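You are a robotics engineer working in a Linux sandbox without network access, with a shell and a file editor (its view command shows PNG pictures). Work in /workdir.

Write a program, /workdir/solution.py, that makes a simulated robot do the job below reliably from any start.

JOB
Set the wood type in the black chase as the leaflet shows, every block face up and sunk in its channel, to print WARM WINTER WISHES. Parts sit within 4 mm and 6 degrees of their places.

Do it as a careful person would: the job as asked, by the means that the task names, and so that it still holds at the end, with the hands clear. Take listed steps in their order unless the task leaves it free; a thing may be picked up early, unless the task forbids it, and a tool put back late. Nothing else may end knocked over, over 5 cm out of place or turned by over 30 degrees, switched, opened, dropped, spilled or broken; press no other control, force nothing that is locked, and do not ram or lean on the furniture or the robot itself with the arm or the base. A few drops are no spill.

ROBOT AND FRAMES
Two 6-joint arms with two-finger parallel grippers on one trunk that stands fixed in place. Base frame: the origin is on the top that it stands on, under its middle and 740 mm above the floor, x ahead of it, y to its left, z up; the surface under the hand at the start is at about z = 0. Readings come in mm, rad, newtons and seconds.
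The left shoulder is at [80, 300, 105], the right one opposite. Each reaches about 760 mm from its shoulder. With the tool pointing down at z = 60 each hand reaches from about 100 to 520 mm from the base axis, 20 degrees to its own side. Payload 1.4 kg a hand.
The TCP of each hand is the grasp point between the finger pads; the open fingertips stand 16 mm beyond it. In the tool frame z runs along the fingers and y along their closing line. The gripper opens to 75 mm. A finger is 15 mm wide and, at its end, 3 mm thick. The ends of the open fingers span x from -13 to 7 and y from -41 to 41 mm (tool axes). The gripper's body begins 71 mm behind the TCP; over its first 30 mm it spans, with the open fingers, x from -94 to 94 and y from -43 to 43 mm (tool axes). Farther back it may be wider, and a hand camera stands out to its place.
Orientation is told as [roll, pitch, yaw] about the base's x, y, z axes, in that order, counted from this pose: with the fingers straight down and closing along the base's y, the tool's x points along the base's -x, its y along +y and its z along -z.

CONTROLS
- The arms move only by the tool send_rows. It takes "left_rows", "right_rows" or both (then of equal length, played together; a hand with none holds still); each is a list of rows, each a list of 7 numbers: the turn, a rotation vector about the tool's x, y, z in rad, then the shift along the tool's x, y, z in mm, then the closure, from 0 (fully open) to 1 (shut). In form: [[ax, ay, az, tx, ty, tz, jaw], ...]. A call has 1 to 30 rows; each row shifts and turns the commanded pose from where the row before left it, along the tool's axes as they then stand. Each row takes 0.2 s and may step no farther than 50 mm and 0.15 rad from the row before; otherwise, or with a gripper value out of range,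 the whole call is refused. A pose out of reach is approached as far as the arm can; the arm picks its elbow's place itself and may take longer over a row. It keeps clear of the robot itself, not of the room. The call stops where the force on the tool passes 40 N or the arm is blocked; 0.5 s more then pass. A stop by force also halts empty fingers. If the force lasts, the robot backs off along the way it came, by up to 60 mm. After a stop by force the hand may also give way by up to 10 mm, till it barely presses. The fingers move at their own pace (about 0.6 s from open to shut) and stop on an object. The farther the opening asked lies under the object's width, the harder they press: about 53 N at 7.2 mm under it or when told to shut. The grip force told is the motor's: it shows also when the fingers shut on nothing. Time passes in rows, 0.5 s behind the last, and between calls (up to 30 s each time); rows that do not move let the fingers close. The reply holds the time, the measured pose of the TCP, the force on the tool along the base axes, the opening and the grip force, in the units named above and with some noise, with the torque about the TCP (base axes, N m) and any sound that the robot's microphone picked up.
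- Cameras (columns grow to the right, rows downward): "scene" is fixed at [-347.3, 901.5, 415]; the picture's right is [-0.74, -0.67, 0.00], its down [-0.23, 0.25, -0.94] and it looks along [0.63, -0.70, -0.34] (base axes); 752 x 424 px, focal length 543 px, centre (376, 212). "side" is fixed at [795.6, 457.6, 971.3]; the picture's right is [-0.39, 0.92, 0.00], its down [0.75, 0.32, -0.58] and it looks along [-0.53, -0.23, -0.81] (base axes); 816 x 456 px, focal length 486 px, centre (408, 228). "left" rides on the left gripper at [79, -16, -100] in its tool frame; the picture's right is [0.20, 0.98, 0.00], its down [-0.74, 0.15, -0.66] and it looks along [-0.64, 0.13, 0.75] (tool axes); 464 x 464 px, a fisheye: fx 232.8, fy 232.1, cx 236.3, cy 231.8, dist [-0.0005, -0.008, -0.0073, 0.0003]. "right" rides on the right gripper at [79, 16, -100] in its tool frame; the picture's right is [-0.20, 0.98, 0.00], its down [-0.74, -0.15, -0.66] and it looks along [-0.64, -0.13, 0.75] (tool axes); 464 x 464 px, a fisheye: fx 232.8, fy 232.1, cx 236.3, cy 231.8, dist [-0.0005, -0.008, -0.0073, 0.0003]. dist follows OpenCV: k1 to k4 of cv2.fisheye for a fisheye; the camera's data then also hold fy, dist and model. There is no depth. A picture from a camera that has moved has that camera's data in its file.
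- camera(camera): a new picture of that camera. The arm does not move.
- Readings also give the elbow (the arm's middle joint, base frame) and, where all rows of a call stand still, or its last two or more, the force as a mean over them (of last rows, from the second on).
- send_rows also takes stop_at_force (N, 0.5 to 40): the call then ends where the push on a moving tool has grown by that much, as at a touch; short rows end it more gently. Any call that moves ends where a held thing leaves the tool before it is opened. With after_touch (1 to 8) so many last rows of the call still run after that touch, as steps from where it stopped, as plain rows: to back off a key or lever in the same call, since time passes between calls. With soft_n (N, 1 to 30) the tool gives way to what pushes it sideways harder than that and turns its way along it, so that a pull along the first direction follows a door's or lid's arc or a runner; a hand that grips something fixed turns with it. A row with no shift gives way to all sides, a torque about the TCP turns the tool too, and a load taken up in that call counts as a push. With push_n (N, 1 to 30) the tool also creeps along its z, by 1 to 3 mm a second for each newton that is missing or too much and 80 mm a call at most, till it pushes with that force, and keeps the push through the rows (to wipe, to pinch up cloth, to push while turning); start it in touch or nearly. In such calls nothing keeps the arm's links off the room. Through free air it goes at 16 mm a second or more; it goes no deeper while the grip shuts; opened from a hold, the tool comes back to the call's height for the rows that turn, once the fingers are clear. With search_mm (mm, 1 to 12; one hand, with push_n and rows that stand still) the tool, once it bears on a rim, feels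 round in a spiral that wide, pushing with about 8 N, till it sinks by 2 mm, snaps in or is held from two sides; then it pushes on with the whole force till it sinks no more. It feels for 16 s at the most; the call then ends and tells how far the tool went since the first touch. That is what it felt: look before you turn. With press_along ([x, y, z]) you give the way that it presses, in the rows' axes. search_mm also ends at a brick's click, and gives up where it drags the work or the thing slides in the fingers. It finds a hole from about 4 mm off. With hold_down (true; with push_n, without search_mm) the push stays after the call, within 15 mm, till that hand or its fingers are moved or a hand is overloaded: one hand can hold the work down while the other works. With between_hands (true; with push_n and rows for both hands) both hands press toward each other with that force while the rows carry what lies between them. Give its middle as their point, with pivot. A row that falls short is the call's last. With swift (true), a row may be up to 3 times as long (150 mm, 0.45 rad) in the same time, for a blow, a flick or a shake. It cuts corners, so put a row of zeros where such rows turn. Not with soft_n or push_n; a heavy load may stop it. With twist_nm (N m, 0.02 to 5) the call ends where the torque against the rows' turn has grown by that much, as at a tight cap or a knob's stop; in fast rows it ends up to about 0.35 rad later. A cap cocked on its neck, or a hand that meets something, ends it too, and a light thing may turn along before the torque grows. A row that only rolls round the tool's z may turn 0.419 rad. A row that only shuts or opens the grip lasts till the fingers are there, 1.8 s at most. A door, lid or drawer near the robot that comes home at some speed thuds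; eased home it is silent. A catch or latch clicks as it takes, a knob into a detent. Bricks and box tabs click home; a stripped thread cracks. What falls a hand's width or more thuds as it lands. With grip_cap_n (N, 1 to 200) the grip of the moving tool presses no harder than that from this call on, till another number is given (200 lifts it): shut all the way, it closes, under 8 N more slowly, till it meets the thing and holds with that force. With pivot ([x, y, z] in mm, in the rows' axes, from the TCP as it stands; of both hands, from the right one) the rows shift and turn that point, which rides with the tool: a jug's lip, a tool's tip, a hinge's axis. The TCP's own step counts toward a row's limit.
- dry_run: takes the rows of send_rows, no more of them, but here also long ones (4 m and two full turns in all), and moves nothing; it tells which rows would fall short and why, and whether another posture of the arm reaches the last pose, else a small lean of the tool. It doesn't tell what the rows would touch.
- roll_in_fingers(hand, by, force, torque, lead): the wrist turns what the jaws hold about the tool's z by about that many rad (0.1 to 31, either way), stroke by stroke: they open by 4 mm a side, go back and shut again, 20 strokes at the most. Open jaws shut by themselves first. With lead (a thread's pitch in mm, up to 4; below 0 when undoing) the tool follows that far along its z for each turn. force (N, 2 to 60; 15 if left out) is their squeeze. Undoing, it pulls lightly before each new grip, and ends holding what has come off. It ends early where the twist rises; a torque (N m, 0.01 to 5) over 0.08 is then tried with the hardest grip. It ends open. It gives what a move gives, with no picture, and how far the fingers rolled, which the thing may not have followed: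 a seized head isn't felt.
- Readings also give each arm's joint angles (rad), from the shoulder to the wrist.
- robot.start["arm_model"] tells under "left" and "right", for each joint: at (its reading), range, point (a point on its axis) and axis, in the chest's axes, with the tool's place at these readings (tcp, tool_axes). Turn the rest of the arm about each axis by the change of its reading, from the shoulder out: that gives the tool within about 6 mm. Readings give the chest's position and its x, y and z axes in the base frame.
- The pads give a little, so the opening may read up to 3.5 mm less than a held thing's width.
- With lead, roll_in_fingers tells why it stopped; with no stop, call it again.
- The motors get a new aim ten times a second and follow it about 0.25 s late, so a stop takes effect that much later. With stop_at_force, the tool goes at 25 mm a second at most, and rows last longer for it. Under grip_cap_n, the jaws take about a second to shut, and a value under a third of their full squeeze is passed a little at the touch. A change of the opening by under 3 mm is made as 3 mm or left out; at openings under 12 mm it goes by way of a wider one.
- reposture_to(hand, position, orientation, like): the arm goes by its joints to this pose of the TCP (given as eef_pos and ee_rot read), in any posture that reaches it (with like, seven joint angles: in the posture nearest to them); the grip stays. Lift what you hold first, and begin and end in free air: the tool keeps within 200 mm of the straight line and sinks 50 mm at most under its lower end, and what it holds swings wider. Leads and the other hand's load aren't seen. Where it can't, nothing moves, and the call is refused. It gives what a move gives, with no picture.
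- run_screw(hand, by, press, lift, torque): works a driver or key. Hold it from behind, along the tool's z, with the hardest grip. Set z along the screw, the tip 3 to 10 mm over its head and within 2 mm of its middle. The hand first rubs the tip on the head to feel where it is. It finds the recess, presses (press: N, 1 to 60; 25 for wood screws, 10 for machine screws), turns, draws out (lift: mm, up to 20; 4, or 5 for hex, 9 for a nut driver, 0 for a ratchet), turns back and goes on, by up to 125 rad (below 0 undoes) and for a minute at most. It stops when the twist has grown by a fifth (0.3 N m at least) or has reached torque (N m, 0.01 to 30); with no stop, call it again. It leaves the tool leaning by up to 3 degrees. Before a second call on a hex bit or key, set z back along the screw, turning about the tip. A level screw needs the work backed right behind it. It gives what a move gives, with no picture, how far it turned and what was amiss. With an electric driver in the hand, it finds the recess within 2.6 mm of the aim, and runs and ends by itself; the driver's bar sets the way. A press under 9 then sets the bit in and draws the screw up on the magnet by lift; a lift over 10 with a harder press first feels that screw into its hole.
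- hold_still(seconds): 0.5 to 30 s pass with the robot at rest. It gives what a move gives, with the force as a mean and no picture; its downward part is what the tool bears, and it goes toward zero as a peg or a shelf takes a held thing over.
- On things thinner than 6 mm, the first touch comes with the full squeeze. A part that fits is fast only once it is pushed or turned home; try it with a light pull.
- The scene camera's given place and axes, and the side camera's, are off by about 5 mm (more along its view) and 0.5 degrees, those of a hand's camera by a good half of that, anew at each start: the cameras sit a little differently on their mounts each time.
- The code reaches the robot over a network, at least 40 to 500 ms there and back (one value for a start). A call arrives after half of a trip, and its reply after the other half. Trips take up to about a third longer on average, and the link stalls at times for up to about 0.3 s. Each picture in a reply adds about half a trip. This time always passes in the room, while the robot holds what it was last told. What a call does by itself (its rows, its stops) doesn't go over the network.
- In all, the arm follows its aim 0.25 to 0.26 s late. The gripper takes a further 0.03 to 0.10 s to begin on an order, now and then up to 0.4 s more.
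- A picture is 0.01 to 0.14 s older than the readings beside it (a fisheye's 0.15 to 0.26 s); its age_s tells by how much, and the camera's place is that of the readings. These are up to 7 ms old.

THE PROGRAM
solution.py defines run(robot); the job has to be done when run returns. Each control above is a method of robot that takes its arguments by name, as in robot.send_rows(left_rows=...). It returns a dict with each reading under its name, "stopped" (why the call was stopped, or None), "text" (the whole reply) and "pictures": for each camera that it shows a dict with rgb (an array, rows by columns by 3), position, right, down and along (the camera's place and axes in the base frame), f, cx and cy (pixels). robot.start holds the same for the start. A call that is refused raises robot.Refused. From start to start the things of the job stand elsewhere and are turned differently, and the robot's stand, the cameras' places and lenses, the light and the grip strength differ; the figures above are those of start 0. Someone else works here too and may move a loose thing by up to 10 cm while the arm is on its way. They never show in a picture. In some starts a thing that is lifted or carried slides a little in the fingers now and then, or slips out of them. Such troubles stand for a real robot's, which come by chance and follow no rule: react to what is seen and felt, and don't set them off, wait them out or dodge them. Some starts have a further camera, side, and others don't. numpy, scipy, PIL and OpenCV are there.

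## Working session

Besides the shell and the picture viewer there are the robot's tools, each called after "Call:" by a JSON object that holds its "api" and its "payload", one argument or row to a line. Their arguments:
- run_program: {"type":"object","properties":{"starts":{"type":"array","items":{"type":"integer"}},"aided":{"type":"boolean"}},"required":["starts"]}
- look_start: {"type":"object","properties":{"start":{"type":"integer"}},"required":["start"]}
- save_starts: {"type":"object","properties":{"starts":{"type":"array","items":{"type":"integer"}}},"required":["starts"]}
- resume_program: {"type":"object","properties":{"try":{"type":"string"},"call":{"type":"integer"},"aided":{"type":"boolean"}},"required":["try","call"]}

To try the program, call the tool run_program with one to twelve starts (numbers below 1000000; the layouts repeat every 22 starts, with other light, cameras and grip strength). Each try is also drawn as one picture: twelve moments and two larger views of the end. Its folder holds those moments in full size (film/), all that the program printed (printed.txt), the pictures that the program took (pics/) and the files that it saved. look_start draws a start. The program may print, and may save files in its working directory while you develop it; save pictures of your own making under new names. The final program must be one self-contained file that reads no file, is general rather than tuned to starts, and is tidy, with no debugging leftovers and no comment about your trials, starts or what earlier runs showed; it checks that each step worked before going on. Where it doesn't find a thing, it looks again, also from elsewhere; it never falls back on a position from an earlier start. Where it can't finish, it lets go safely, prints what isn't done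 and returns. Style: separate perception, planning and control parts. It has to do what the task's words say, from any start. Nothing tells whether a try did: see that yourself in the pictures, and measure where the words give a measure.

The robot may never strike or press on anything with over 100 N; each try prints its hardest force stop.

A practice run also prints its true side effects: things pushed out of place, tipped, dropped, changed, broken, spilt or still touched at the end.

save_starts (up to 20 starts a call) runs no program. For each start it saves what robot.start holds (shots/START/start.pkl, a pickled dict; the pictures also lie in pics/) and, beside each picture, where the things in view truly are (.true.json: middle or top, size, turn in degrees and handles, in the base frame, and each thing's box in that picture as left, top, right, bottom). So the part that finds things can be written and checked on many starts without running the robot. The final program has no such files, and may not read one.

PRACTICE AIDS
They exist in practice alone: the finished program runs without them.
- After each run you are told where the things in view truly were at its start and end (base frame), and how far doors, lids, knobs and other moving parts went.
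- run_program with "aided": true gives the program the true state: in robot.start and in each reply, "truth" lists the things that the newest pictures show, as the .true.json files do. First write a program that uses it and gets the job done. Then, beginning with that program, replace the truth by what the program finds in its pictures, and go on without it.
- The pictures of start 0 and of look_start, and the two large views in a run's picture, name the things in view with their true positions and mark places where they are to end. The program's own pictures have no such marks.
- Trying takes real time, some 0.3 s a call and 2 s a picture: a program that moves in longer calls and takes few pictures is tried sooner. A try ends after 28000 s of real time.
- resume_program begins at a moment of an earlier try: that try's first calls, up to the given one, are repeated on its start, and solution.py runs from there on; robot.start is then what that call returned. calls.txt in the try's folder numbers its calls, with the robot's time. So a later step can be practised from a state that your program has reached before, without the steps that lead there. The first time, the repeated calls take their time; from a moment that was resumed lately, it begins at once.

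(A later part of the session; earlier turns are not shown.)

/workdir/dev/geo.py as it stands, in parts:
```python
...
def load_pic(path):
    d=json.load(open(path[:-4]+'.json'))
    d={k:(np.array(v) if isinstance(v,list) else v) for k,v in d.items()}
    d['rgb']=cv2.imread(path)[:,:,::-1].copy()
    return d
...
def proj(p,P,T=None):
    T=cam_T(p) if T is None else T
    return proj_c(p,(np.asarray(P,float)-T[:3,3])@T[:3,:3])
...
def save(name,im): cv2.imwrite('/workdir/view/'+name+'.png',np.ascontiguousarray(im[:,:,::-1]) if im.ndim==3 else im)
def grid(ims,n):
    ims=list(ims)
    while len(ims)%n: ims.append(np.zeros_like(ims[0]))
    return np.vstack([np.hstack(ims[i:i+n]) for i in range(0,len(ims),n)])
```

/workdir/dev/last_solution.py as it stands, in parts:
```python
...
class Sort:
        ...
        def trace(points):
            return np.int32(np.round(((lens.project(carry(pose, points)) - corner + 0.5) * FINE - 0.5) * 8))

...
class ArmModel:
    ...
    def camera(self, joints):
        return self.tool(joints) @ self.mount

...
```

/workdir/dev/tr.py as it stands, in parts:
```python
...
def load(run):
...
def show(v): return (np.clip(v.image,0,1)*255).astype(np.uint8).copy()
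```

```bash
cd /workdir; ls runs | tail -30; cat dev/lg.sh dev/tr.py dev/trace.py dev/x1.py; for s in 22 23 25 26 30 32; do echo == $s; cat runs/011_start$s/printed.txt | head -40; done
```

```text
002_start1
003_start3
004_start3
005_start12
006_start12
007_start12
008_start17
008_start4
009_start7
010_start1
010_start12
010_start3
010_start7
011_start22
011_start23
011_start25
011_start26
011_start30
011_start32
012_start22
013_start22
#!/bin/bash
# usage: lg.sh rundir [from_call] [to_call] [grep -v pattern]
awk -v a=${2:-0} -v b=${3:-99999} '($1+0>=a && $1+0<=b) || $1!~/^[0-9]+$/' $(ls -d /workdir/runs/$1* | awk "{print length, \$0}" | sort -n | head -1 | cut -d" " -f2)/log.txt | grep -v "${4:-ZZZZ}" | sed 's/np.float[0-9]*//g; s/array//g; s/  */ /g' | cut -c1-${W:-200}
import geo,pickle,glob,time
from sol import *
np.set_printoptions(linewidth=200,suppress=True,precision=2)
def load(run):
    "views by call"
    d=sorted(glob.glob(f'/workdir/runs/{run}*'),key=len)[0]; D=pickle.load(open(d+'/trace.pkl','rb'))
    V={}; models={}
    for e in D:
        if e[0]=='view':
            _,call,side,pic,op,err=e[:6]
            if side not in models:
                st=geo.start(12); m=ArmModel(side,st['pictures'][side],read_pose(st,side)); m.lens=Lens(pic); models[side]=m
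            V[call]=e
    last={e[2]:e[5] for e in V.values()}
    for s,m in models.items(): m.set_errors(last[s]); m.fingers=True
    return D,models,{c:models[e[2]].view(e[3],e[4]) for c,e in V.items()}
def show(v): return (np.clip(v.image,0,1)*255).astype(np.uint8).copy()


# ---------------- practice-only tracing ----------------
import pickle as _pk, time as _tm, functools as _ft, traceback as _tb
np.set_printoptions(linewidth=220, suppress=True, precision=2)
_F = open("log.txt", "w"); _D = []; _S = dict(calls=0, t=0.0, pics=0, truth=None)
def _out(*a): print("%4d %6.1f" % (_S["calls"], _S["t"]), *a, file=_F, flush=True)
def _p(T): return None if T is None else "(%.1f %.1f %.1f | %.1f %.1f %.1f)" % (*T[:3, 3], *np.degrees(Rotation.from_matrix(T[:3, :3]).as_euler("xyz")))
def _wrap(owner, name, after=None, before=None):
    f = owner[name] if isinstance(owner, dict) else getattr(owner, name)
    static = not isinstance(owner, dict) and isinstance(owner.__dict__.get(name), staticmethod)
    @_ft.wraps(f)
    def g(*a, **k):
        if before: before(*a, **k)
        r = f(*a, **k)
        if after: after(r, *a, **k)
        return r
    if isinstance(owner, dict): owner[name] = g
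    else: setattr(owner, name, staticmethod(g) if static else g)
class _Robot:
    def __init__(s, r): s.r = r; s.start = r.start; s.Refused = r.Refused
    def __getattr__(s, n):
        def call(**k):
            rd = getattr(s.r, n)(**k); _S["calls"] += 1; _S["t"] = rd.get("time_s", _S["t"]); _S["last"] = rd
            if n == "camera": _S["pics"] += 1
            if rd.get("stopped") or "out of reach" in rd["text"]: _out("STOP", rd.get("stopped"), rd["text"][:300].replace("\n", " "))
            return rd
        return call
_G = globals()
def _look(v, arm):
    v.call = _S["calls"]
    _D.append(("view", _S["calls"], arm.side, _S["last"]["pictures"][arm.side], arm.opening, arm.model.errors.copy(), _S["last"].get("truth")))
_wrap(Arm, "look", _look)
def _follow(r, arm, path, rest=1, touches=False):
    e = arm.tool[:3, 3] - arm.model.tool(path[-1])[:3, 3]
    _D.append(("move", _S["calls"], arm.side, path[-1].copy(), arm.joints.copy(), arm.command.copy(), arm.pulling.copy(), touches))
    _out("   mv", arm.side[0], len(path), arm.tool[:3, 3].round(), "err", e.round(1), ((arm.joints - path[-1]) * 1e3).round().astype(int), "F", _S["last"][arm.side + "_force"], "w", arm.opening, "T" if touches else "")
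_wrap(Arm, "follow", _follow)
_wrap(Arm, "set_opening", lambda r, arm, o: _out("   open", o, arm.opening))
_wrap(_G, "search_chase", lambda r, v: _out("search_chase", r and (round(r.misfit, 2), round(r.share, 2), _p(r.pose))))
_wrap(_G, "sight_fingers", lambda r, v, m: _out("fingers", r and (round(r.misfit, 2), to_step(inv(m) @ inv(r.relative)))))
_wrap(_G, "search_leaflet", lambda r, v, c, *a: _out("leaflet", r is not None and _p(inv(c) @ r)))
_wrap(Survey, "calibrate", lambda r, s: _out("calib", _p(s.bench.chase.pose), [(m.errors * np.tile([1, 1, 1, 1e3, 1e3, 1e3], 3) * np.r_[[1] * 6, [1e3] * 3, [1] * 9]).round().astype(int) for m in s.models.values()]))
def _study(r, b, v, m=None):
    if m is None: _out("study", "".join(k.sort.name + ("" if k.sure else "?") for k in b.blocks), "missing", "".join(s.name * n for s, n in b.missing().items()), "doubt", round(b.doubt.sum()))
_wrap(Bench, "study", _study)
_wrap(Bench, "lose", lambda r, b, k: _out("LOSE", k.sort.name, _p(k.pose)))
def _begin(r, s):
    for k in s.bench.blocks: _out("block", k.sort.name, k.sure, _p(k.pose), len(k.sightings), np.round([x.misfit for x in k.sightings], 2))
_wrap(Survey, "begin", _begin)
def _plan(T, p, slot): _out("PLAN", slot.name, T and (T.side, "set" if T.slot else "regrip", round(T.cost, 1), _p(T.block.pose), "->", _p(T.goal), "grip", _p(T.grip.approach)))
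_wrap(Planner, "next_transfer", _plan)
def _sb(r, v, sort, guess, *a, **k):
    if _S.get("quiet"): return
    _out("  sight", sort.name, r and (round(r.misfit, 3), round(r.share, 2), _p(inv(guess) @ r.pose)))
    _D.append(("block", v.call if hasattr(v, "call") else _S["calls"], sort.name, r and r.relative, r and r.misfit, a, inv(v.pose) @ guess))
_wrap(_G, "sight_block", _sb)
_wrap(Bench, "study", lambda *a: _S.update(quiet=False), lambda *a: _S.update(quiet=True))
def _sc(r, v, g, *a, **k):
    if "reaches" in k: return
    _out("  chase", r and (round(r.misfit, 2), round(r.share, 2), _p(inv(g) @ r.pose)))
    _D.append(("chase", v.call, r and r.relative, inv(v.pose) @ g, [(b.sort.name, inv(v.pose) @ b.pose) for b in (a[0] if a else [])]))
_wrap(_G, "sight_chase", _sc)
_wrap(Compositor, "bring", lambda r, s, arm, T: _out("  held", T.block.sort.name, r[1], _p(_S["hold"] @ inv(T.hold)), "nominal", _p(T.grip.hold @ inv(T.hold))), lambda s, arm, T: _S.update(hold=T.hold))
_wrap(Compositor, "inspect", lambda r, s, slot, b: _out("SET", slot.name, _p(inv(slot.pose(slot.packed)) @ inv(s.bench.chase.pose) @ b.pose)))
_wrap(Compositor, "justify", None, lambda *a: _out("JUSTIFY"))
def _proof(r, s):
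    _out("PROOF", r)
    for slot in s.bench.slots: _out("  form", slot.name, slot.block and _p(inv(slot.pose()) @ inv(s.bench.chase.pose) @ slot.block.pose))
_wrap(Compositor, "proof", _proof, lambda *a: _out("PROOFING"))
_wrap(Survey, "search_again", None, lambda *a: _out("SEARCH AGAIN"))
_wrap(Compositor, "recover", None, lambda *a: _out("SETBACK", _tb.format_exc().strip().split("\n")[-1]))
_run = run
def run(robot):
    t = _tm.process_time()
    try: _run(_Robot(robot))
    except BaseException: _out(_tb.format_exc()); raise
    finally:
        _out("END cpu", round(_tm.process_time() - t), "pics", _S["pics"]); _pk.dump(_D, open("trace.pkl", "wb"))
Compositor.TRIES=6
== 22
* of *WARM*: the left arm stopped short: out of reach; trying again
While clearing the hand: the left arm cannot go there
While clearing the hand: the left arm cannot go there
While clearing the hand: the left arm cannot go there
While clearing the hand: the left arm cannot go there
Not done: the hand cannot be cleared. Still open: * of *WARM*, W of WINTER, I of WINTER, N of WINTER, T of WINTER, E of WINTER, R of WINTER, W of WISHES, I of WISHES, S of WISHES, H of WISHES, E of WISHES, S of WISHES.
== 23
I of WINTER: the block does not sit in its place; trying again
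I of WISHES: the left arm stopped short: out of reach; trying again
I of WISHES: the right arm stopped short: out of reach; trying again
I of WISHES: the left arm stopped short: out of reach; trying again
I of WISHES: the left arm stopped short: out of reach; trying again
While clearing the hand: the left arm cannot go there
While clearing the hand: the left arm cannot go there
While clearing the hand: the left arm cannot go there
While clearing the hand: the left arm cannot go there
Not done: the hand cannot be cleared. Still open: I of WISHES, S of WISHES, H of WISHES, E of WISHES, S of WISHES.
== 25
far border: the fingers did not get down beside the block; trying again
* of *WARM*: the right arm stopped short: out of reach; trying again
* of *WARM*: the right arm stopped short: out of reach; trying again
* of *WARM*: the block does not go in; trying again
While clearing the hand: the right arm stopped short: out of reach
While clearing the hand: the right arm stopped short: out of reach
While clearing the hand: the right arm stopped short: out of reach
While clearing the hand: the right arm stopped short: out of reach
Not done: the hand cannot be cleared. Still open: * of *WARM*, W of WINTER, I of WINTER, N of WINTER, T of WINTER, E of WINTER, R of WINTER, W of WISHES, I of WISHES, S of WISHES, H of WISHES, E of WISHES, S of WISHES.
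== 26
M of *WARM*: the fingers did not get down beside the block; trying again
E of WINTER: the block in the fingers cannot be made out; trying again
The form is set.
== 30
* of *WARM*: the block does not go in; trying again
Spacing the line: the fingers did not get down beside the block; trying again
Spacing the line: the fingers did not get down beside the block; trying again
Spacing the line: the fingers did not get down beside the block; trying again
W of WINTER: the right arm stopped short: out of reach; trying again
W of WINTER: the right arm stopped short: out of reach; trying again
W of WINTER: the right arm stopped short: out of reach; trying again
W of WINTER: the right arm stopped short: out of reach; trying again
Not done: the W of WINTER could not be set. Still open: W of WINTER, I of WINTER, N of WINTER, T of WINTER, E of WINTER, R of WINTER, W of WISHES, I of WISHES, S of WISHES, H of WISHES, E of WISHES, S of WISHES.
== 32
Spacing the line: the fingers did not get down beside the block; trying again
I of WINTER: the block does not go in; trying again
I of WINTER: the block does not sit in its place; trying again
I of WINTER: the fingers did not get down beside the block; trying again
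I of WINTER: the fingers did not get down beside the block; trying again
N of WINTER: the block does not go in; trying again
N of WINTER: the block does not go in; trying again
N of WINTER: the block does not go in; trying again
Not done: the N of WINTER could not be set. Still open: N of WINTER, T of WINTER, E of WINTER, R of WINTER, W of WISHES, I of WISHES, S of WISHES, H of WISHES, E of WISHES, S of WISHES.
```

```bash
cd /workdir/dev; grep -n "PLAN\|SETBACK\|SET \|JUSTIFY" ../runs/011_start32/log.txt | cut -c1-220 | tail -32
```

```text
316: 233  543.9 SET R of *WARM* (-2.0 -0.2 -0.1 | -3.8 -4.0 0.1)
317: 233  543.9 PLAN M of *WARM* ('left', 'regrip', np.float64(3.7), '(46.1 118.3 11.5 | 0.0 0.0 62.8)', '->', '(135.3 100.8 11.5 | 0.0 0.0 -90.0)', 'grip', '(0.0 1.0 15.0 | -180.0 0.0 -90.0)')
333: 247  575.5 PLAN M of *WARM* ('left', 'set', np.float64(0.0), '(134.8 100.7 11.5 | 0.0 0.0 -89.9)', '->', '(380.8 81.2 15.2 | 0.0 0.0 -89.6)', 'grip', '(1.0 0.0 15.0 | 180.0 0.0 180.0)')
355: 264  604.4 SET M of *WARM* (-2.0 -0.0 -1.3 | -2.0 -0.7 -0.6)
356: 264  604.4 PLAN * of *WARM* ('right', 'regrip', np.float64(4.0), '(326.8 -266.3 11.5 | 0.0 0.0 -82.1)', '->', '(136.5 80.8 11.5 | 0.0 0.0 -15.0)', 'grip', '(1.0 0.0 15.0 | 180.0 0.0 180.0)')
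373: 278  634.4 PLAN * of *WARM* ('left', 'set', np.float64(0.0), '(136.9 81.3 11.5 | 0.0 0.0 -14.9)', '->', '(381.2 114.1 15.2 | 0.0 0.0 -89.5)', 'grip', '(1.0 0.0 15.0 | 180.0 0.0 180.0)')
396: 296  667.2 SET * of *WARM* (-3.8 0.9 -0.8 | 0.6 -0.5 0.4)
397: 296  667.2 JUSTIFY
405: 302  675.5 SETBACK <run_path>.Setback: the fingers did not get down beside the block
420: 316  694.7 PLAN W of WINTER ('left', 'regrip', np.float64(3.8), '(311.9 202.8 11.5 | 0.0 0.0 139.4)', '->', '(308.7 211.8 11.5 | 0.0 0.0 75.0)', 'grip', '(-1.0 0.0 15.0 | 180.0 0.0 -0.0)')
436: 329  719.9 PLAN W of WINTER ('left', 'set', np.float64(0.3), '(307.5 212.2 11.5 | 0.0 0.0 75.1)', '->', '(328.8 -40.0 15.2 | 0.0 0.0 -89.4)', 'grip', '(1.0 0.0 15.0 | 180.0 0.0 180.0)')
457: 346  754.6 SET W of WINTER (-0.8 -0.4 -0.1 | -2.7 -1.9 -0.5)
458: 346  754.6 PLAN I of WINTER ('right', 'set', np.float64(0.1), '(270.2 -262.5 11.5 | 0.0 0.0 -111.1)', '->', '(326.9 -10.1 15.2 | 0.0 0.0 -89.6)', 'grip', '(-1.0 0.0 15.0 | 180.0 0.0 -0.0)')
493: 373  804.9 SETBACK <run_path>.Setback: the block does not go in
504: 382  819.8 PLAN I of WINTER ('left', 'set', np.float64(0.1), '(221.3 241.5 11.5 | 0.0 0.0 -113.3)', '->', '(328.0 -14.8 15.2 | 0.0 0.0 -89.6)', 'grip', '(1.0 0.0 15.0 | 180.0 0.0 180.0)')
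539: 404  862.5 SETBACK <run_path>.Setback: the block does not sit in its place
542: 406  865.0 PLAN I of WINTER ('left', 'set', np.float64(1.2), '(327.9 -9.8 18.8 | 0.6 -15.8 -91.0)', '->', '(329.0 -9.4 15.2 | 0.0 0.0 -89.2)', 'grip', '(-0.7 0.0 15.9 | 180.0 8.6 180.0)')
548: 408  868.9 PLAN I of WINTER ('left', 'set', np.float64(1.2), '(328.5 -7.4 11.5 | -1.2 -9.2 -91.6)', '->', '(329.0 -9.4 15.2 | 0.0 0.0 -89.2)', 'grip', '(-0.7 0.0 15.9 | 180.0 8.6 180.0)')
557: 415  882.1 SETBACK <run_path>.Setback: the fingers did not get down beside the block
560: 418  886.0 PLAN I of WINTER ('right', 'set', np.float64(0.6), '(328.8 -7.2 12.0 | -0.7 -7.1 -91.5)', '->', '(329.0 -9.4 15.2 | 0.0 0.0 -89.2)', 'grip', '(-1.0 0.0 15.0 | 180.0 0.0 -0.0)')
570: 426  901.6 SETBACK <run_path>.Setback: the fingers did not get down beside the block
573: 429  905.5 PLAN I of WINTER ('right', 'set', np.float64(1.2), '(325.0 -10.5 14.6 | 0.7 -2.9 -91.0)', '->', '(329.0 -9.4 15.2 | 0.0 0.0 -89.2)', 'grip', '(0.7 -0.0 15.9 | 180.0 8.6 -0.0)')
604: 453  942.2 SET I of WINTER (-3.0 -0.0 -1.5 | -1.7 0.3 -0.4)
605: 453  942.2 PLAN N of WINTER ('right', 'regrip', np.float64(3.8), '(430.7 -439.5 11.5 | 0.0 0.0 -22.7)', '->', '(352.3 -166.2 11.5 | 0.0 0.0 105.0)', 'grip', '(1.0 0.0 15.0 | 180.0 0.0 180.0)')
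623: 468  971.4 PLAN N of WINTER ('right', 'set', np.float64(0.2), '(351.2 -166.4 11.5 | 0.0 0.0 105.1)', '->', '(326.5 11.5 15.2 | 0.0 0.0 -89.4)', 'grip', '(-1.0 0.0 15.0 | 180.0 0.0 -0.0)')
658: 496 1026.0 SETBACK <run_path>.Setback: the block does not go in
669: 505 1041.0 PLAN N of WINTER ('right', 'set', np.float64(1.2), '(351.6 -166.3 11.5 | 0.0 0.0 -165.0)', '->', '(327.6 11.1 15.2 | 0.0 0.0 -89.6)', 'grip', '(0.7 -0.0 15.9 | 180.0 8.6 -0.0)')
710: 532 1090.5 SETBACK <run_path>.Setback: the block does not go in
721: 541 1107.5 PLAN N of WINTER ('right', 'set', np.float64(3.2), '(352.4 -167.0 11.5 | 0.0 0.0 120.0)', '->', '(328.6 12.0 15.2 | 0.0 0.0 -89.6)', 'grip', '(-1.0 0.0 15.0 | 180.0 0.0 -0.0)')
756: 568 1155.9 SETBACK <run_path>.Setback: the block does not go in
767: 577 1169.8 PLAN N of WINTER ('right', 'regrip', np.float64(3.9), '(351.8 -167.0 11.5 | 0.0 0.0 -135.0)', '->', '(352.3 -166.2 11.5 | 0.0 0.0 -90.0)', 'grip', '(0.0 1.0 15.0 | -180.0 0.0 -90.0)')
783: 590 1194.6 PLAN N of WINTER ('right', 'regrip', np.float64(3.8), '(352.6 -166.3 11.5 | 0.0 0.0 -89.8)', '->', '(352.3 -166.2 11.5 | 0.0 0.0 -75.0)', 'grip', '(1.0 0.0 15.0 | 180.0 0.0 180.0)')
```

```bash
cd /workdir/dev; W=190 ./lg.sh 011_start32 346 373 "study\|open"; W=190 ./lg.sh 011_start32 470 496 "study\|open"
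```

```text
 346 754.6 chase ((0.0), (0.33), '(0.5 0.5 -0.6 | 0.4 0.7 0.2)')
 346 754.6 sight W ((0.078), (0.97), '(-0.1 -0.4 -0.1 | -2.7 -1.9 -0.5)')
 346 754.6 SET W of WINTER (-0.8 -0.4 -0.1 | -2.7 -1.9 -0.5)
 346 754.6 PLAN I of WINTER ('right', 'set', (0.1), '(270.2 -262.5 11.5 | 0.0 0.0 -111.1)', '->', '(326.9 -10.1 15.2 | 0.0 0.0 -89.6)', 'grip', '(-1.0 0.0 15.0 | 180.0 0.0 -0.0)')
 347 759.5 mv l 16 [192. 363. 90.] err [-1.1 1.6 0.6] [ 4 -6 2 3 5 14] F [2.6, -0.7, 1.5] w 75.0 
 348 762.6 mv r 10 [ 270. -262. 57.] err [-0.4 -0.1 0.9] [ 1 -2 -1 3 -3 5] F [-2.0, -1.6, -0.5] w 75.0 
 349 762.6 sight I ((0.097), (1.0), '(1.3 -0.7 0.3 | 0.6 2.5 -2.6)')
 351 766.3 mv r 5 [ 269. -262. 27.] err [-0.4 0.3 0.2] [ 4 5 -4 5 -4 8] F [1.2, 1.0, 1.9] w 52.0 
 353 769.5 mv r 6 [ 269. -262. 66.] err [-0.1 0. 0.2] [ 1 0 -1 1 -1 1] F [1.4, 1.2, -2.9] w 33.0 
 354 772.6 mv r 10 [328. -8. 66.] err [0.6 0.8 0.3] [ -2 5 -10 4 3 5] F [-2.7, -4.5, -2.6] w 33.0 
 355 772.6 sight I ((0.149), (0.96), '(0.5 0.6 -0.1 | 0.7 1.7 0.2)')
 355 772.6 held I True (0.5 0.6 -0.1 | 0.7 1.7 0.2) nominal (0.6 0.6 0.7 | 0.7 1.7 0.2)
 355 772.6 chase ((0.0), (0.36), '(-1.7 -2.9 1.5 | -0.6 0.5 0.3)')
 356 774.7 mv r 4 [325. -8. 41.] err [-0. -0.8 -8.2] [-1 22 0 -2 -1 -1] F [3.2, 3.1, 0.8] w 33.0 T
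 357 775.8 mv r 1 [324. -9. 50.] err [-1. -1.8 -2.6] [ 1 8 0 7 -5 3] F [-0.2, -1.2, -1.0] w 33.0 T
 358 776.9 mv r 1 [325. -8. 50.] err [ 0.2 -1.5 -2.7] [-2 9 -2 5 -1 -3] F [2.4, 2.8, -0.4] w 33.0 T
 359 780.8 mv r 15 [323. -5. 41.] err [-2. 2.8 7. ] [ 6 -5 -20 21 4 7] F [-5.0, -2.1, 2.7] w 33.0 T
 360 782.5 mv r 4 [326. -5. 67.] err [ 3.3 -0.7 1.6] [ -7 8 -19 11 0 -3] F [-0.3, -0.2, -1.9] w 33.0 T
 361 784.4 mv r 4 [325. -10. 64.] err [-0.3 0.9 -1.6] [ 3 16 -18 14 -3 4] F [2.1, 5.7, 1.1] w 33.0 
 362 784.4 sight I ((0.148), (0.96), '(-1.0 0.1 -0.7 | 0.2 4.3 -0.4)')
 362 784.4 held I True (-1.0 0.1 -0.7 | 0.2 4.3 -0.4) nominal (-0.4 0.8 0.1 | 1.0 6.0 -0.2)
 362 784.4 chase ((0.0), (0.32), '(2.9 -1.4 1.7 | -0.7 0.5 -0.3)')
 363 786.5 mv r 4 [327. -8. 47.] err [-0.4 0.3 -3. ] [ 1 12 -7 4 0 3] F [1.1, 1.6, 1.7] w 33.0 T
 364 787.5 mv r 1 [327. -8. 49.] err [-0.2 0.6 -3.1] [ 2 13 -8 4 0 -1] F [1.9, 2.1, -0.4] w 33.0 T
 365 788.6 mv r 1 [329. -9. 52.] err [ 1.1 -0.6 -0.7] [-3 3 -2 0 -2 6] F [1.9, 2.3, -0.4] w 33.0 T
 366 792.5 mv r 15 [326. -6. 41.] err [-1.8 2.5 6.2] [ 5 -7 -15 15 3 6] F [-4.0, -4.6, 2.3] w 32.8 T
 367 794.2 mv r 4 [328. -6. 68.] err [ 2.2 -0.5 1.7] [ -5 4 -15 9 0 -4] F [-1.4, -1.5, -1.7] w 32.8 T
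 368 796.1 mv r 4 [328. -12. 64.] err [ 0.1 0.3 -1.9] [ 2 10 -7 4 -4 1] F [2.4, 5.7, 0.4] w 32.8 
 369 796.1 sight I ((0.13), (0.96), '(-0.8 0.1 -0.7 | -0.1 1.8 -0.0)')
 369 796.1 held I True (-0.8 0.1 -0.7 | -0.1 1.8 -0.0) nominal (-1.2 0.8 -0.5 | 0.9 7.8 -0.2)
 369 796.1 chase ((0.0), (0.31), '(-0.1 -0.4 2.2 | -0.7 0.5 -0.0)')
 370 798.2 mv r 4 [327. -8. 49.] err [-0.5 0.6 -2.5] [ 2 15 -13 9 -2 6] F [1.2, 1.5, 2.7] w 32.8 T
 371 799.3 mv r 1 [327. -9. 50.] err [-0.1 0.4 -2.2] [ 0 8 -5 2 3 -1] F [5.3, 7.9, 0.7] w 32.8 T
 372 803.2 mv r 15 [326. -8. 41.] err [-2.1 1.3 5.2] [ 7 -9 -6 11 -2 2] F [-3.1, -1.2, 3.0] w 32.8 T
 373 804.9 mv r 4 [326. -9. 66.] err [ 0.9 -1.2 -1.3] [-5 0 5 -4 3 -5] F [-0.4, 1.4, -3.4] w 32.8 T
 373 804.9 SETBACK <run_path>.Setback: the block does not go in
 470 979.0 mv r 29 [ 352. -166. 56.] err [0.1 1.7 0.2] [ 5 0 -1 -2 -1 2] F [2.2, 1.8, -0.2] w 75.0 
 471 979.0 sight N ((0.101), (1.0), '(-1.3 -0.4 1.3 | -1.0 1.2 -0.8)')
 473 982.7 mv r 5 [ 352. -168. 29.] err [0.2 0.4 1.4] [-1 1 -7 8 3 -1] F [-0.6, 0.6, 2.1] w 51.9 
 475 986.4 mv r 6 [ 350. -169. 66.] err [-1. -0.1 -0.3] [ 1 -1 3 1 0 1] F [0.4, -0.2, -2.4] w 33.0 
 476 992.9 mv r 27 [326. 12. 67.] err [-0.2 -0.6 1. ] [ 0 -1 -2 5 -3 2] F [-3.4, -5.2, -1.4] w 33.0 
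 477 992.9 sight N ((0.126), (0.97), '(-0.6 0.4 -0.9 | -0.6 0.6 0.5)')
 477 992.9 held N True (-0.6 0.4 -0.9 | -0.6 0.6 0.5) nominal (-0.9 0.4 -0.4 | -0.6 0.6 0.5)
 477 992.9 chase ((0.0), (0.37), '(-0.7 1.2 1.4 | -0.9 0.4 0.2)')
 478 995.0 mv r 4 [323. 18. 55.] err [-1.5 -0.6 4. ] [ 1 -2 -13 21 2 0] F [4.3, 5.5, 8.0] w 33.0 T
 479 996.3 mv r 1 [325. 17. 55.] err [-0.6 -2.1 5.6] [ -3 -3 -18 29 2 1] F [1.6, 3.4, 6.2] w 33.0 T
 480 997.3 mv r 1 [323. 18. 54.] err [-2.1 -2. 7. ] [ 3 -13 -6 22 -4 2] F [2.4, 4.1, 6.0] w 33.0 T
 481 1001.2 mv r 15 [327. 17. 52.] err [ 1.3 -1.2 17.1] [ 2 -30 -17 28 -15 -3] F [-4.4, -4.4, 5.0] w 33.0 T
 482 1002.7 mv r 3 [325. 16. 55.] err [ -1.3 -1.3 -12.2] [-2 27 6 -4 7 -1] F [-3.1, -3.3, -1.2] w 33.0 T
 483 1004.6 mv r 4 [325. 14. 67.] err [-0.3 1.4 0.1] [ 4 2 -4 0 -3 2] F [3.9, 6.2, 1.3] w 33.0 
 484 1004.6 sight N ((0.13), (0.97), '(-0.0 0.1 -0.1 | 0.0 0.1 -0.2)')
 484 1004.6 held N True (-0.0 0.1 -0.1 | 0.0 0.1 -0.2) nominal (-0.9 0.5 -0.5 | -0.6 0.7 0.3)
 484 1004.6 chase ((0.0), (0.37), '(1.7 -0.4 1.9 | -0.6 0.3 -0.4)')
 485 1006.7 mv r 4 [328. 19. 60.] err [0.5 0.8 9.1] [ 0 -25 4 -2 2 -5] F [0.1, 0.1, 0.3] w 33.0 T
 486 1007.8 mv r 1 [328. 17. 55.] err [ 0.1 -0.6 7.5] [ -1 -19 1 5 -2 3] F [-3.9, -3.5, 0.0] w 33.0 T
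 487 1008.9 mv r 1 [328. 19. 55.] err [0.7 0.6 8.6] [ 0 -18 -5 5 0 1] F [-5.1, -5.6, 0.4] w 33.0 T
 488 1012.8 mv r 15 [324. 19. 53.] err [-2.6 0.7 17.5] [ 3 -34 -15 29 8 0] F [4.3, 4.7, 8.3] w 33.0 T
 489 1014.3 mv r 3 [324. 18. 65.] err [-0. -0.7 -2.1] [ 1 3 5 -3 -6 4] F [-3.8, -5.1, -1.2] w 33.0 T
 490 1016.2 mv r 4 [326. 12. 67.] err [-1.2 -0.7 0.3] [ 0 -2 3 2 2 1] F [3.9, 5.6, 0.2] w 33.0 
 491 1016.2 sight N ((0.123), (0.97), '(-0.1 0.1 -0.1 | 0.3 0.0 -0.1)')
 491 1016.2 held N True (-0.1 0.1 -0.1 | 0.3 0.0 -0.1) nominal (-1.0 0.6 -0.6 | -0.3 0.7 0.2)
 491 1016.2 chase ((0.0), (0.36), '(0.1 -1.2 2.2 | -0.9 0.3 -0.0)')
 492 1018.3 mv r 4 [325. 17. 55.] err [-1.3 -0.3 3. ] [ 2 1 -13 18 1 -2] F [4.2, 5.2, 6.1] w 33.0 T
 493 1019.4 mv r 1 [327. 15. 55.] err [-0.2 -2. 4.3] [ -3 -1 -15 24 1 -1] F [1.0, 2.7, 5.4] w 33.0 T
 494 1020.5 mv r 1 [325. 17. 55.] err [-1.6 -1.1 5.4] [ 2 -1 -19 29 0 0] F [0.5, 2.0, 5.3] w 33.0 T
 495 1024.4 mv r 15 [329. 16. 53.] err [ 1.6 -1. 16.5] [ 1 -29 -18 26 -14 -5] F [-1.4, -0.3, 7.1] w 33.0 T
 496 1026.0 mv r 3 [327. 15. 57.] err [ -1.3 -1.2 -10.5] [-2 23 5 -3 8 0] F [-4.4, -4.9, -1.2] w 33.0 T
 496 1026.0 SETBACK <run_path>.Setback: the block does not go in
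```

```bash
cd /workdir/dev; cat > t1.py <<'E'
import sys
from tr import *
run=sys.argv[1]; calls=list(map(int,sys.argv[2:]))
D,M,V=load(run)
ims=[]
for e in D:
    if e[0]=='view' and e[1] in calls:
        print(e[1],e[2])
        for t in e[6] or []:
            p=t.get('middle') or t.get('top') or t.get('position')
            if p and abs(p[0]-335)<140 and ('block' in t['name'] or 'chase' in t['name']): print('   ',t['name'],p,t.get('turn_deg',t.get('turn')))
        ims.append(cv2.resize(show(V[e[1]])[60:400,60:400],None,fx=1.8,fy=1.8,interpolation=cv2.INTER_CUBIC))
geo.save(geo.grid(ims,2))
E
python3 - <<'E'
import pickle
D=pickle.load(open('/workdir/runs/011_start32/trace.pkl','rb'))
for e in D:
    if e[0]=='view' and e[1]==477: print(e[6][:3])
E
cat geo.py
```

```text
[{'name': 'diamond border block', 'centre': [437.0, 19.0, 15.0], 'size': [190.0, 17.0, 23.0], 'yaw': -90.0, 'tilt': 0, 'foot_top_z': [3.0, 26.0]}, {'name': 'diamond border block', 'centre': [233.0, 19.0, 15.0], 'size': [190.0, 17.0, 23.0], 'yaw': 90.0, 'tilt': 0, 'foot_top_z': [3.0, 26.0]}, {'name': 'star block', 'centre': [390.0, -65.0, 15.0], 'size': [22.0, 34.0, 23.0], 'yaw': -90.0, 'tilt': 0, 'foot_top_z': [3.0, 26.0]}]
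import numpy as np, cv2, json, pickle, glob
from scipy.spatial.transform import Rotation as Rot
def load_pic(path):
    d=json.load(open(path[:-4]+'.json'))
    d={k:(np.array(v) if isinstance(v,list) else v) for k,v in d.items()}
    d['rgb']=cv2.imread(path)[:,:,::-1].copy()
    return d
def cam_T(p):
    T=np.eye(4); R=np.array([p['right'],p['down'],p['along']]).T
    u,_,vt=np.linalg.svd(R); T[:3,:3]=u@vt; T[:3,3]=p['position']; return T
def proj_c(p,Pc):
    x,y,z=Pc[...,0],Pc[...,1],Pc[...,2]
    if p.get('model')=='fisheye':
        r=np.hypot(x,y)+1e-9; th=np.arctan2(r,z); k=p['dist']; t2=th*th
        d=th*(1+t2*(k[0]+t2*(k[1]+t2*(k[2]+t2*k[3]))))/r
        return np.stack([p['f']*x*d+p['cx'],p['fy']*y*d+p['cy']],-1)
    z=np.maximum(z,1e-3)
    return np.stack([p['f']*x/z+p['cx'],p['f']*y/z+p['cy']],-1)
def proj(p,P,T=None):
    T=cam_T(p) if T is None else T
    return proj_c(p,(np.asarray(P,float)-T[:3,3])@T[:3,:3])
def ray_c(p,uv):
    uv=np.asarray(uv,float)
    if p.get('model')=='fisheye':
        x=(uv[...,0]-p['cx'])/p['f']; y=(uv[...,1]-p['cy'])/p['fy']; d=np.hypot(x,y)+1e-9; th=d.copy(); k=p['dist']
        for _ in range(6):
            t2=th*th; th=d/(1+t2*(k[0]+t2*(k[1]+t2*(k[2]+t2*k[3]))))
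        s=np.sin(th)/d
        return np.stack([x*s,y*s,np.cos(th)],-1)
    x=(uv[...,0]-p['cx'])/p['f']; y=(uv[...,1]-p['cy'])/p['f']
    return np.stack([x,y,np.ones_like(x)],-1)
def back(p,uv,z,T=None):
    T=cam_T(p) if T is None else T
    d=ray_c(p,uv)@T[:3,:3].T
    return T[:3,3]+d*((z-T[2,3])/d[...,2])[...,None]
def ortho(p,x0,x1,y0,y1,z,res=1.0,T=None,interp=cv2.INTER_CUBIC):
    # picture: up = +x, left = +y
    xs=np.arange(x1,x0,-res); ys=np.arange(y1,y0,-res)
    P=np.stack(np.broadcast_arrays(xs[:,None],ys[None,:],z),-1)
    uv=proj(p,P,T).astype(np.float32)
    return cv2.remap(p['rgb'],uv[...,0],uv[...,1],interp)
def start(s): return pickle.load(open(f'/workdir/shots/{s}/start.pkl','rb'))
def truth(s):
    th={}
    for f in sorted(glob.glob(f'/workdir/shots/{s}/pics/*.true.json')):
        for t in json.load(open(f))['things']: th[(t['name'],tuple(t['centre']))]=t
    return list(th.values())
def save(name,im): cv2.imwrite('/workdir/view/'+name+'.png',np.ascontiguousarray(im[:,:,::-1]) if im.ndim==3 else im)
def grid(ims,n):
    ims=list(ims)
    while len(ims)%n: ims.append(np.zeros_like(ims[0]))
    return np.vstack([np.hstack(ims[i:i+n]) for i in range(0,len(ims),n)])
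```

```bash
cd /workdir/dev; cat > t1.py <<'E'
import sys
from tr import *
run=sys.argv[1]; calls=list(map(int,sys.argv[2:]))
D,M,V=load(run)
ims=[]
for e in D:
    if e[0]=='view' and e[1] in calls:
        print(e[1],e[2])
        for t in e[6] or []:
            p=t.get('centre')
            if p and abs(p[0]-335)<140 and ('block' in t['name'] or 'chase' in t['name']) and (p[2]>13): print('   ',t['name'],p,t.get('yaw'),t.get('tilt'))
        ims.append(cv2.resize(show(V[e[1]])[60:400,60:400],None,fx=1.8,fy=1.8,interpolation=cv2.INTER_CUBIC))
geo.save('a',geo.grid(ims,2))
E
python3 t1.py 011_start32 355 453 477 484
```

```text
355 right
    diamond border block [437.0, 19.0, 15.0] -90.0 0
    diamond border block [233.0, 19.0, 15.0] 90.0 0
    star block [390.0, -65.0, 15.0] -90.0 0
    letter w block [390.0, -32.0, 15.0] -90.0 0
    letter a block [390.0, 5.0, 15.0] -90.0 0
    letter r block [390.0, 38.0, 15.0] -90.0 0
    letter m block [391.0, 73.0, 15.0] -90.0 0
    star block [391.0, 105.0, 15.0] -90.0 0
    letter i block [337.0, -16.0, 52.0] -90.0 0
    letter w block [335.0, -48.0, 15.0] -90.0 0
453 right
    diamond border block [437.0, 19.0, 15.0] -90.0 0
    diamond border block [233.0, 19.0, 15.0] 90.0 0
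    star block [390.0, -65.0, 15.0] -90.0 0
    letter w block [390.0, -32.0, 15.0] -90.0 0
    letter a block [390.0, 5.0, 15.0] -90.0 0
    letter r block [390.0, 38.0, 15.0] -90.0 0
    letter m block [391.0, 73.0, 15.0] -90.0 0
    star block [391.0, 105.0, 15.0] -90.0 0
    letter w block [335.0, -49.0, 15.0] -90.0 0
477 right
    diamond border block [437.0, 19.0, 15.0] -90.0 0
    diamond border block [233.0, 19.0, 15.0] 90.0 0
    star block [390.0, -65.0, 15.0] -90.0 0
    letter w block [390.0, -32.0, 15.0] -90.0 0
    letter a block [390.0, 5.0, 15.0] -90.0 0
    letter r block [390.0, 38.0, 15.0] -90.0 0
    letter m block [391.0, 73.0, 15.0] -90.0 0
    star block [391.0, 105.0, 15.0] -90.0 0
    letter n block [336.0, 5.0, 51.0] -90.0 0
    letter w block [335.0, -49.0, 15.0] -90.0 0
484 right
    diamond border block [437.0, 19.0, 15.0] -90.0 0
    diamond border block [233.0, 19.0, 15.0] 90.0 0
    star block [390.0, -65.0, 15.0] -90.0 0
    letter w block [390.0, -32.0, 15.0] -90.0 0
    letter a block [390.0, 5.0, 15.0] -90.0 0
    letter r block [390.0, 38.0, 15.0] -90.0 0
    letter m block [391.0, 73.0, 15.0] -90.0 0
    star block [391.0, 105.0, 15.0] -90.0 0
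    letter n block [333.0, 9.0, 51.0] -90.0 1
    letter w block [335.0, -49.0, 15.0] -90.0 0
```

View /workdir/view/a.png

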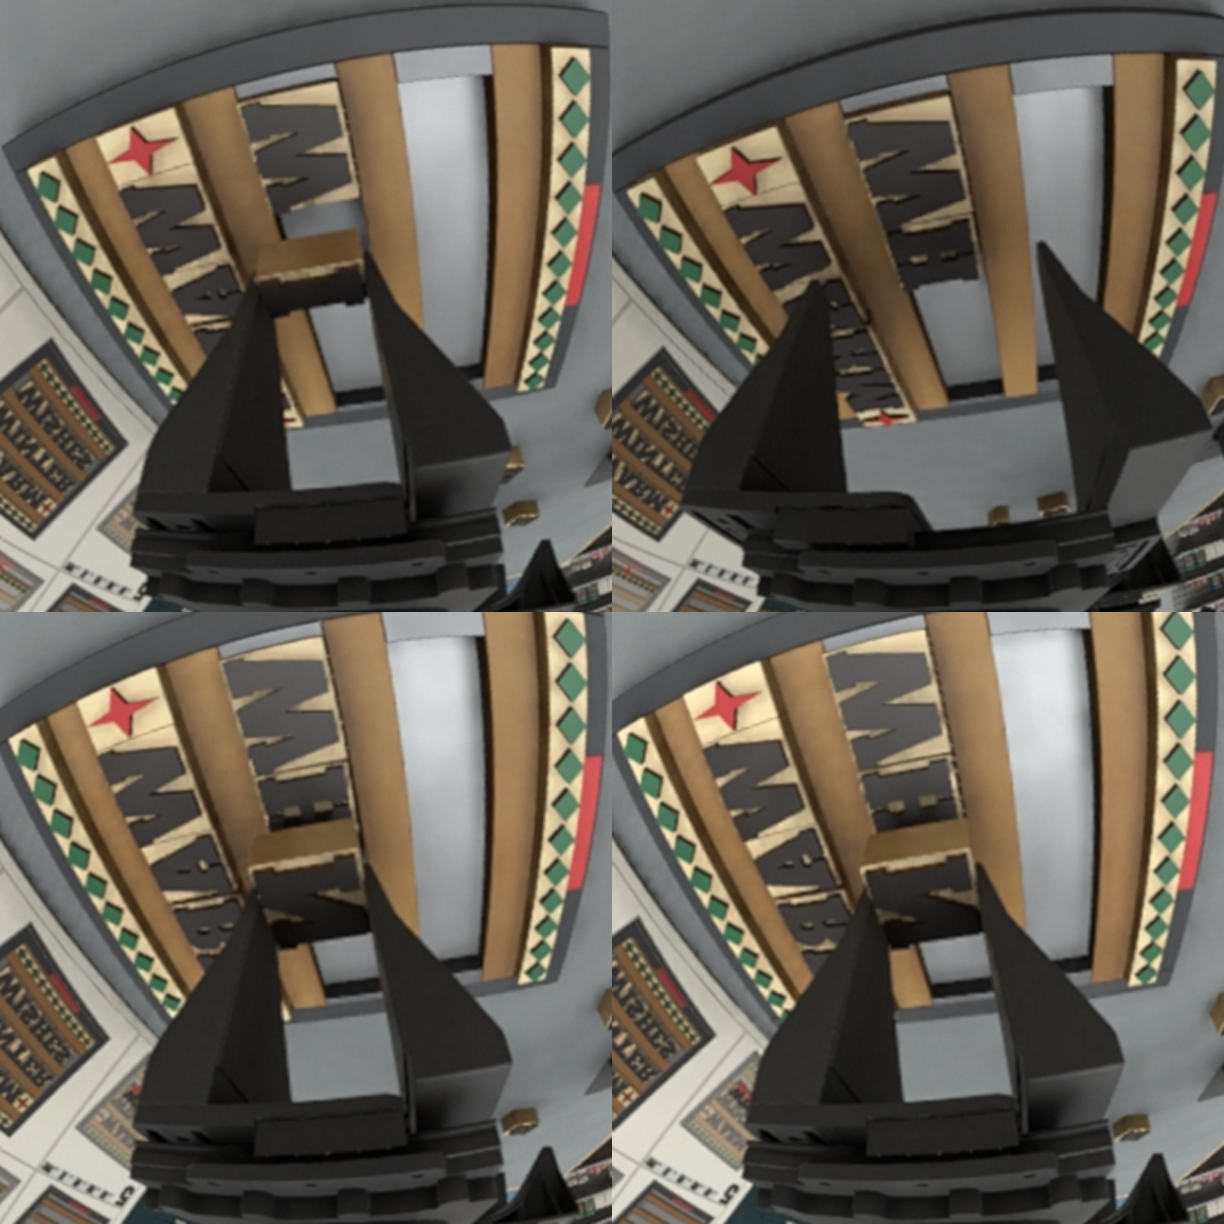

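```bash
cd /workdir; sed -n 475,492p runs/011_start32/calls.txt | cut -c1-150; cat > solution.py <<'E'
def run(robot):
    for c in ("right","scene","side"):
        try:
            r=robot.camera(camera=c)
        except robot.Refused: continue
        for t in r.get("truth") or []:
            if "block" in t["name"] and abs(t["centre"][0]-335)<30 and abs(t["centre"][1])<120: print(c,t)
E
```

```text
475 986.4 s send_rows
476 992.9 s send_rows
477 993.1 s camera
478 995.0 s send_rows
479 996.3 s send_rows
480 997.3 s send_rows
481 1001.2 s send_rows
482 1002.7 s send_rows
483 1004.6 s send_rows
484 1004.8 s camera
485 1006.7 s send_rows
486 1007.8 s send_rows
487 1008.9 s send_rows
488 1012.8 s send_rows
489 1014.3 s send_rows
490 1016.2 s send_rows
491 1016.4 s camera
492 1018.3 s send_rows
```

Call:
{"api": "resume_program", "payload": {
  "try": "011_start32",
  "call": 481,
  "aided": true
}}

```text
start 32: the program ran to its end; ended at 1002 s after 3 calls; force stops 0; side effects: type sort is still touched; picture: runs/014_start32/film.png
truly, at the start (base frame, mm): diamond border block middle [452.0, 372.0, 12.0], turned 74.0 degrees; diamond border block middle [431.0, -282.0, 12.0], turned -95.0 degrees; star block middle [275.0, -149.0, 12.0], turned -99.0 degrees; letter w block middle [201.0, -303.0, 12.0], turned 38.0 degrees; letter a block middle [521.0, -266.0, 12.0], turned -47.0 degrees; letter r block middle [338.0, 289.0, 12.0], turned 136.0 degrees; letter m block middle [57.0, 114.0, 12.0], turned 62.0 degrees; star block middle [335.0, -271.0, 12.0], turned -82.0 degrees; letter w block middle [548.0, 319.0, 12.0], turned -113.0 degrees; letter i block middle [275.0, -268.0, 12.0], turned -114.0 degrees; letter n block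 middle [434.0, -444.0, 12.0], turned -23.0 degrees; letter t block middle [83.0, -10.0, 12.0], turned 180.0 degrees; letter e block middle [132.0, 187.0, 12.0], turned -90.0 degrees; letter r block middle [181.0, 402.0, 12.0], turned -116.0 degrees; letter w block middle [322.0, 193.0, 12.0], turned 139.0 degrees; letter i block middle [346.0, 422.0, 12.0], turned 153.0 degrees
truly, at the end (base frame, mm): diamond border block middle [437.0, 19.0, 15.0], turned -90.0 degrees; diamond border block middle [233.0, 19.0, 15.0], turned 90.0 degrees; star block middle [390.0, -65.0, 15.0], turned -90.0 degrees; letter w block middle [390.0, -32.0, 15.0], turned -90.0 degrees; letter a block middle [390.0, 5.0, 15.0], turned -90.0 degrees; letter r block middle [390.0, 38.0, 15.0], turned -90.0 degrees; letter m block middle [391.0, 73.0, 15.0], turned -90.0 degrees; star block middle [391.0, 105.0, 15.0], turned -90.0 degrees; letter w block middle [548.0, 319.0, 12.0], turned -113.0 degrees; letter i block middle [276.0, -153.0, 12.0], turned 179.0 degrees; letter n block middle [335.0, 11.0, 38.0], turned -90.0 degrees; letter t block middle [83.0, -10.0, 12.0], turned 180.0 degrees; letter e block middle [132.0, 187.0, 12.0], turned -90.0 degrees; letter r block middle [181.0, 402.0, 12.0], turned -116.0 degrees; letter w block middle [335.0, -49.0, 15.0], turned -90.0 degrees; letter i block middle [346.0, 422.0, 12.0], turned 153.0 degrees
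right {'name': 'letter n block', 'centre': [335.0, 11.0, 38.0], 'size': [34.0, 34.0, 23.0], 'yaw': -90.0, 'tilt': 2, 'foot_top_z': [25.0, 50.0]}
right {'name': 'letter w block', 'centre': [335.0, -49.0, 15.0], 'size': [44.0, 34.0, 23.0], 'yaw': -90.0, 'tilt': 0, 'foot_top_z': [3.0, 26.0]}
scene {'name': 'letter n block', 'centre': [335.0, 11.0, 38.0], 'size': [34.0, 34.0, 23.0], 'yaw': -90.0, 'tilt': 2, 'foot_top_z': [25.0, 50.0]}
scene {'name': 'letter w block', 'centre': [335.0, -49.0, 15.0], 'size': [44.0, 34.0, 23.0], 'yaw': -90.0, 'tilt': 0, 'foot_top_z': [3.0, 26.0]}
side {'name': 'letter n block', 'centre': [335.0, 11.0, 38.0], 'size': [34.0, 34.0, 23.0], 'yaw': -90.0, 'tilt': 2, 'foot_top_z': [25.0, 50.0]}
side {'name': 'letter w block', 'centre': [335.0, -49.0, 15.0], 'size': [44.0, 34.0, 23.0], 'yaw': -90.0, 'tilt': 0, 'foot_top_z': [3.0, 26.0]}
```

```bash
cd /workdir; ls runs/014_start32/pics; cd dev; python3 - <<'E'
import geo,glob,cv2,numpy as np
fs=sorted(glob.glob('/workdir/runs/014_start32/pics/*.png'))
ims=[]
for f in fs[-3:]:
    p=geo.load_pic(f)
    uv=geo.proj(p,np.array([335,0,25.]))
    r=110 if 'right' in f else 45
    x,y=np.int32(uv)
    ims.append(cv2.resize(p['rgb'][max(y-r,0):y+r,max(x-r,0):x+r],(600,600),interpolation=cv2.INTER_CUBIC))
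geo.save('a',geo.grid(ims,3))
E
```

```text
534_right.json
534_right.png
535_scene.json
535_scene.png
536_side.json
536_side.png
```

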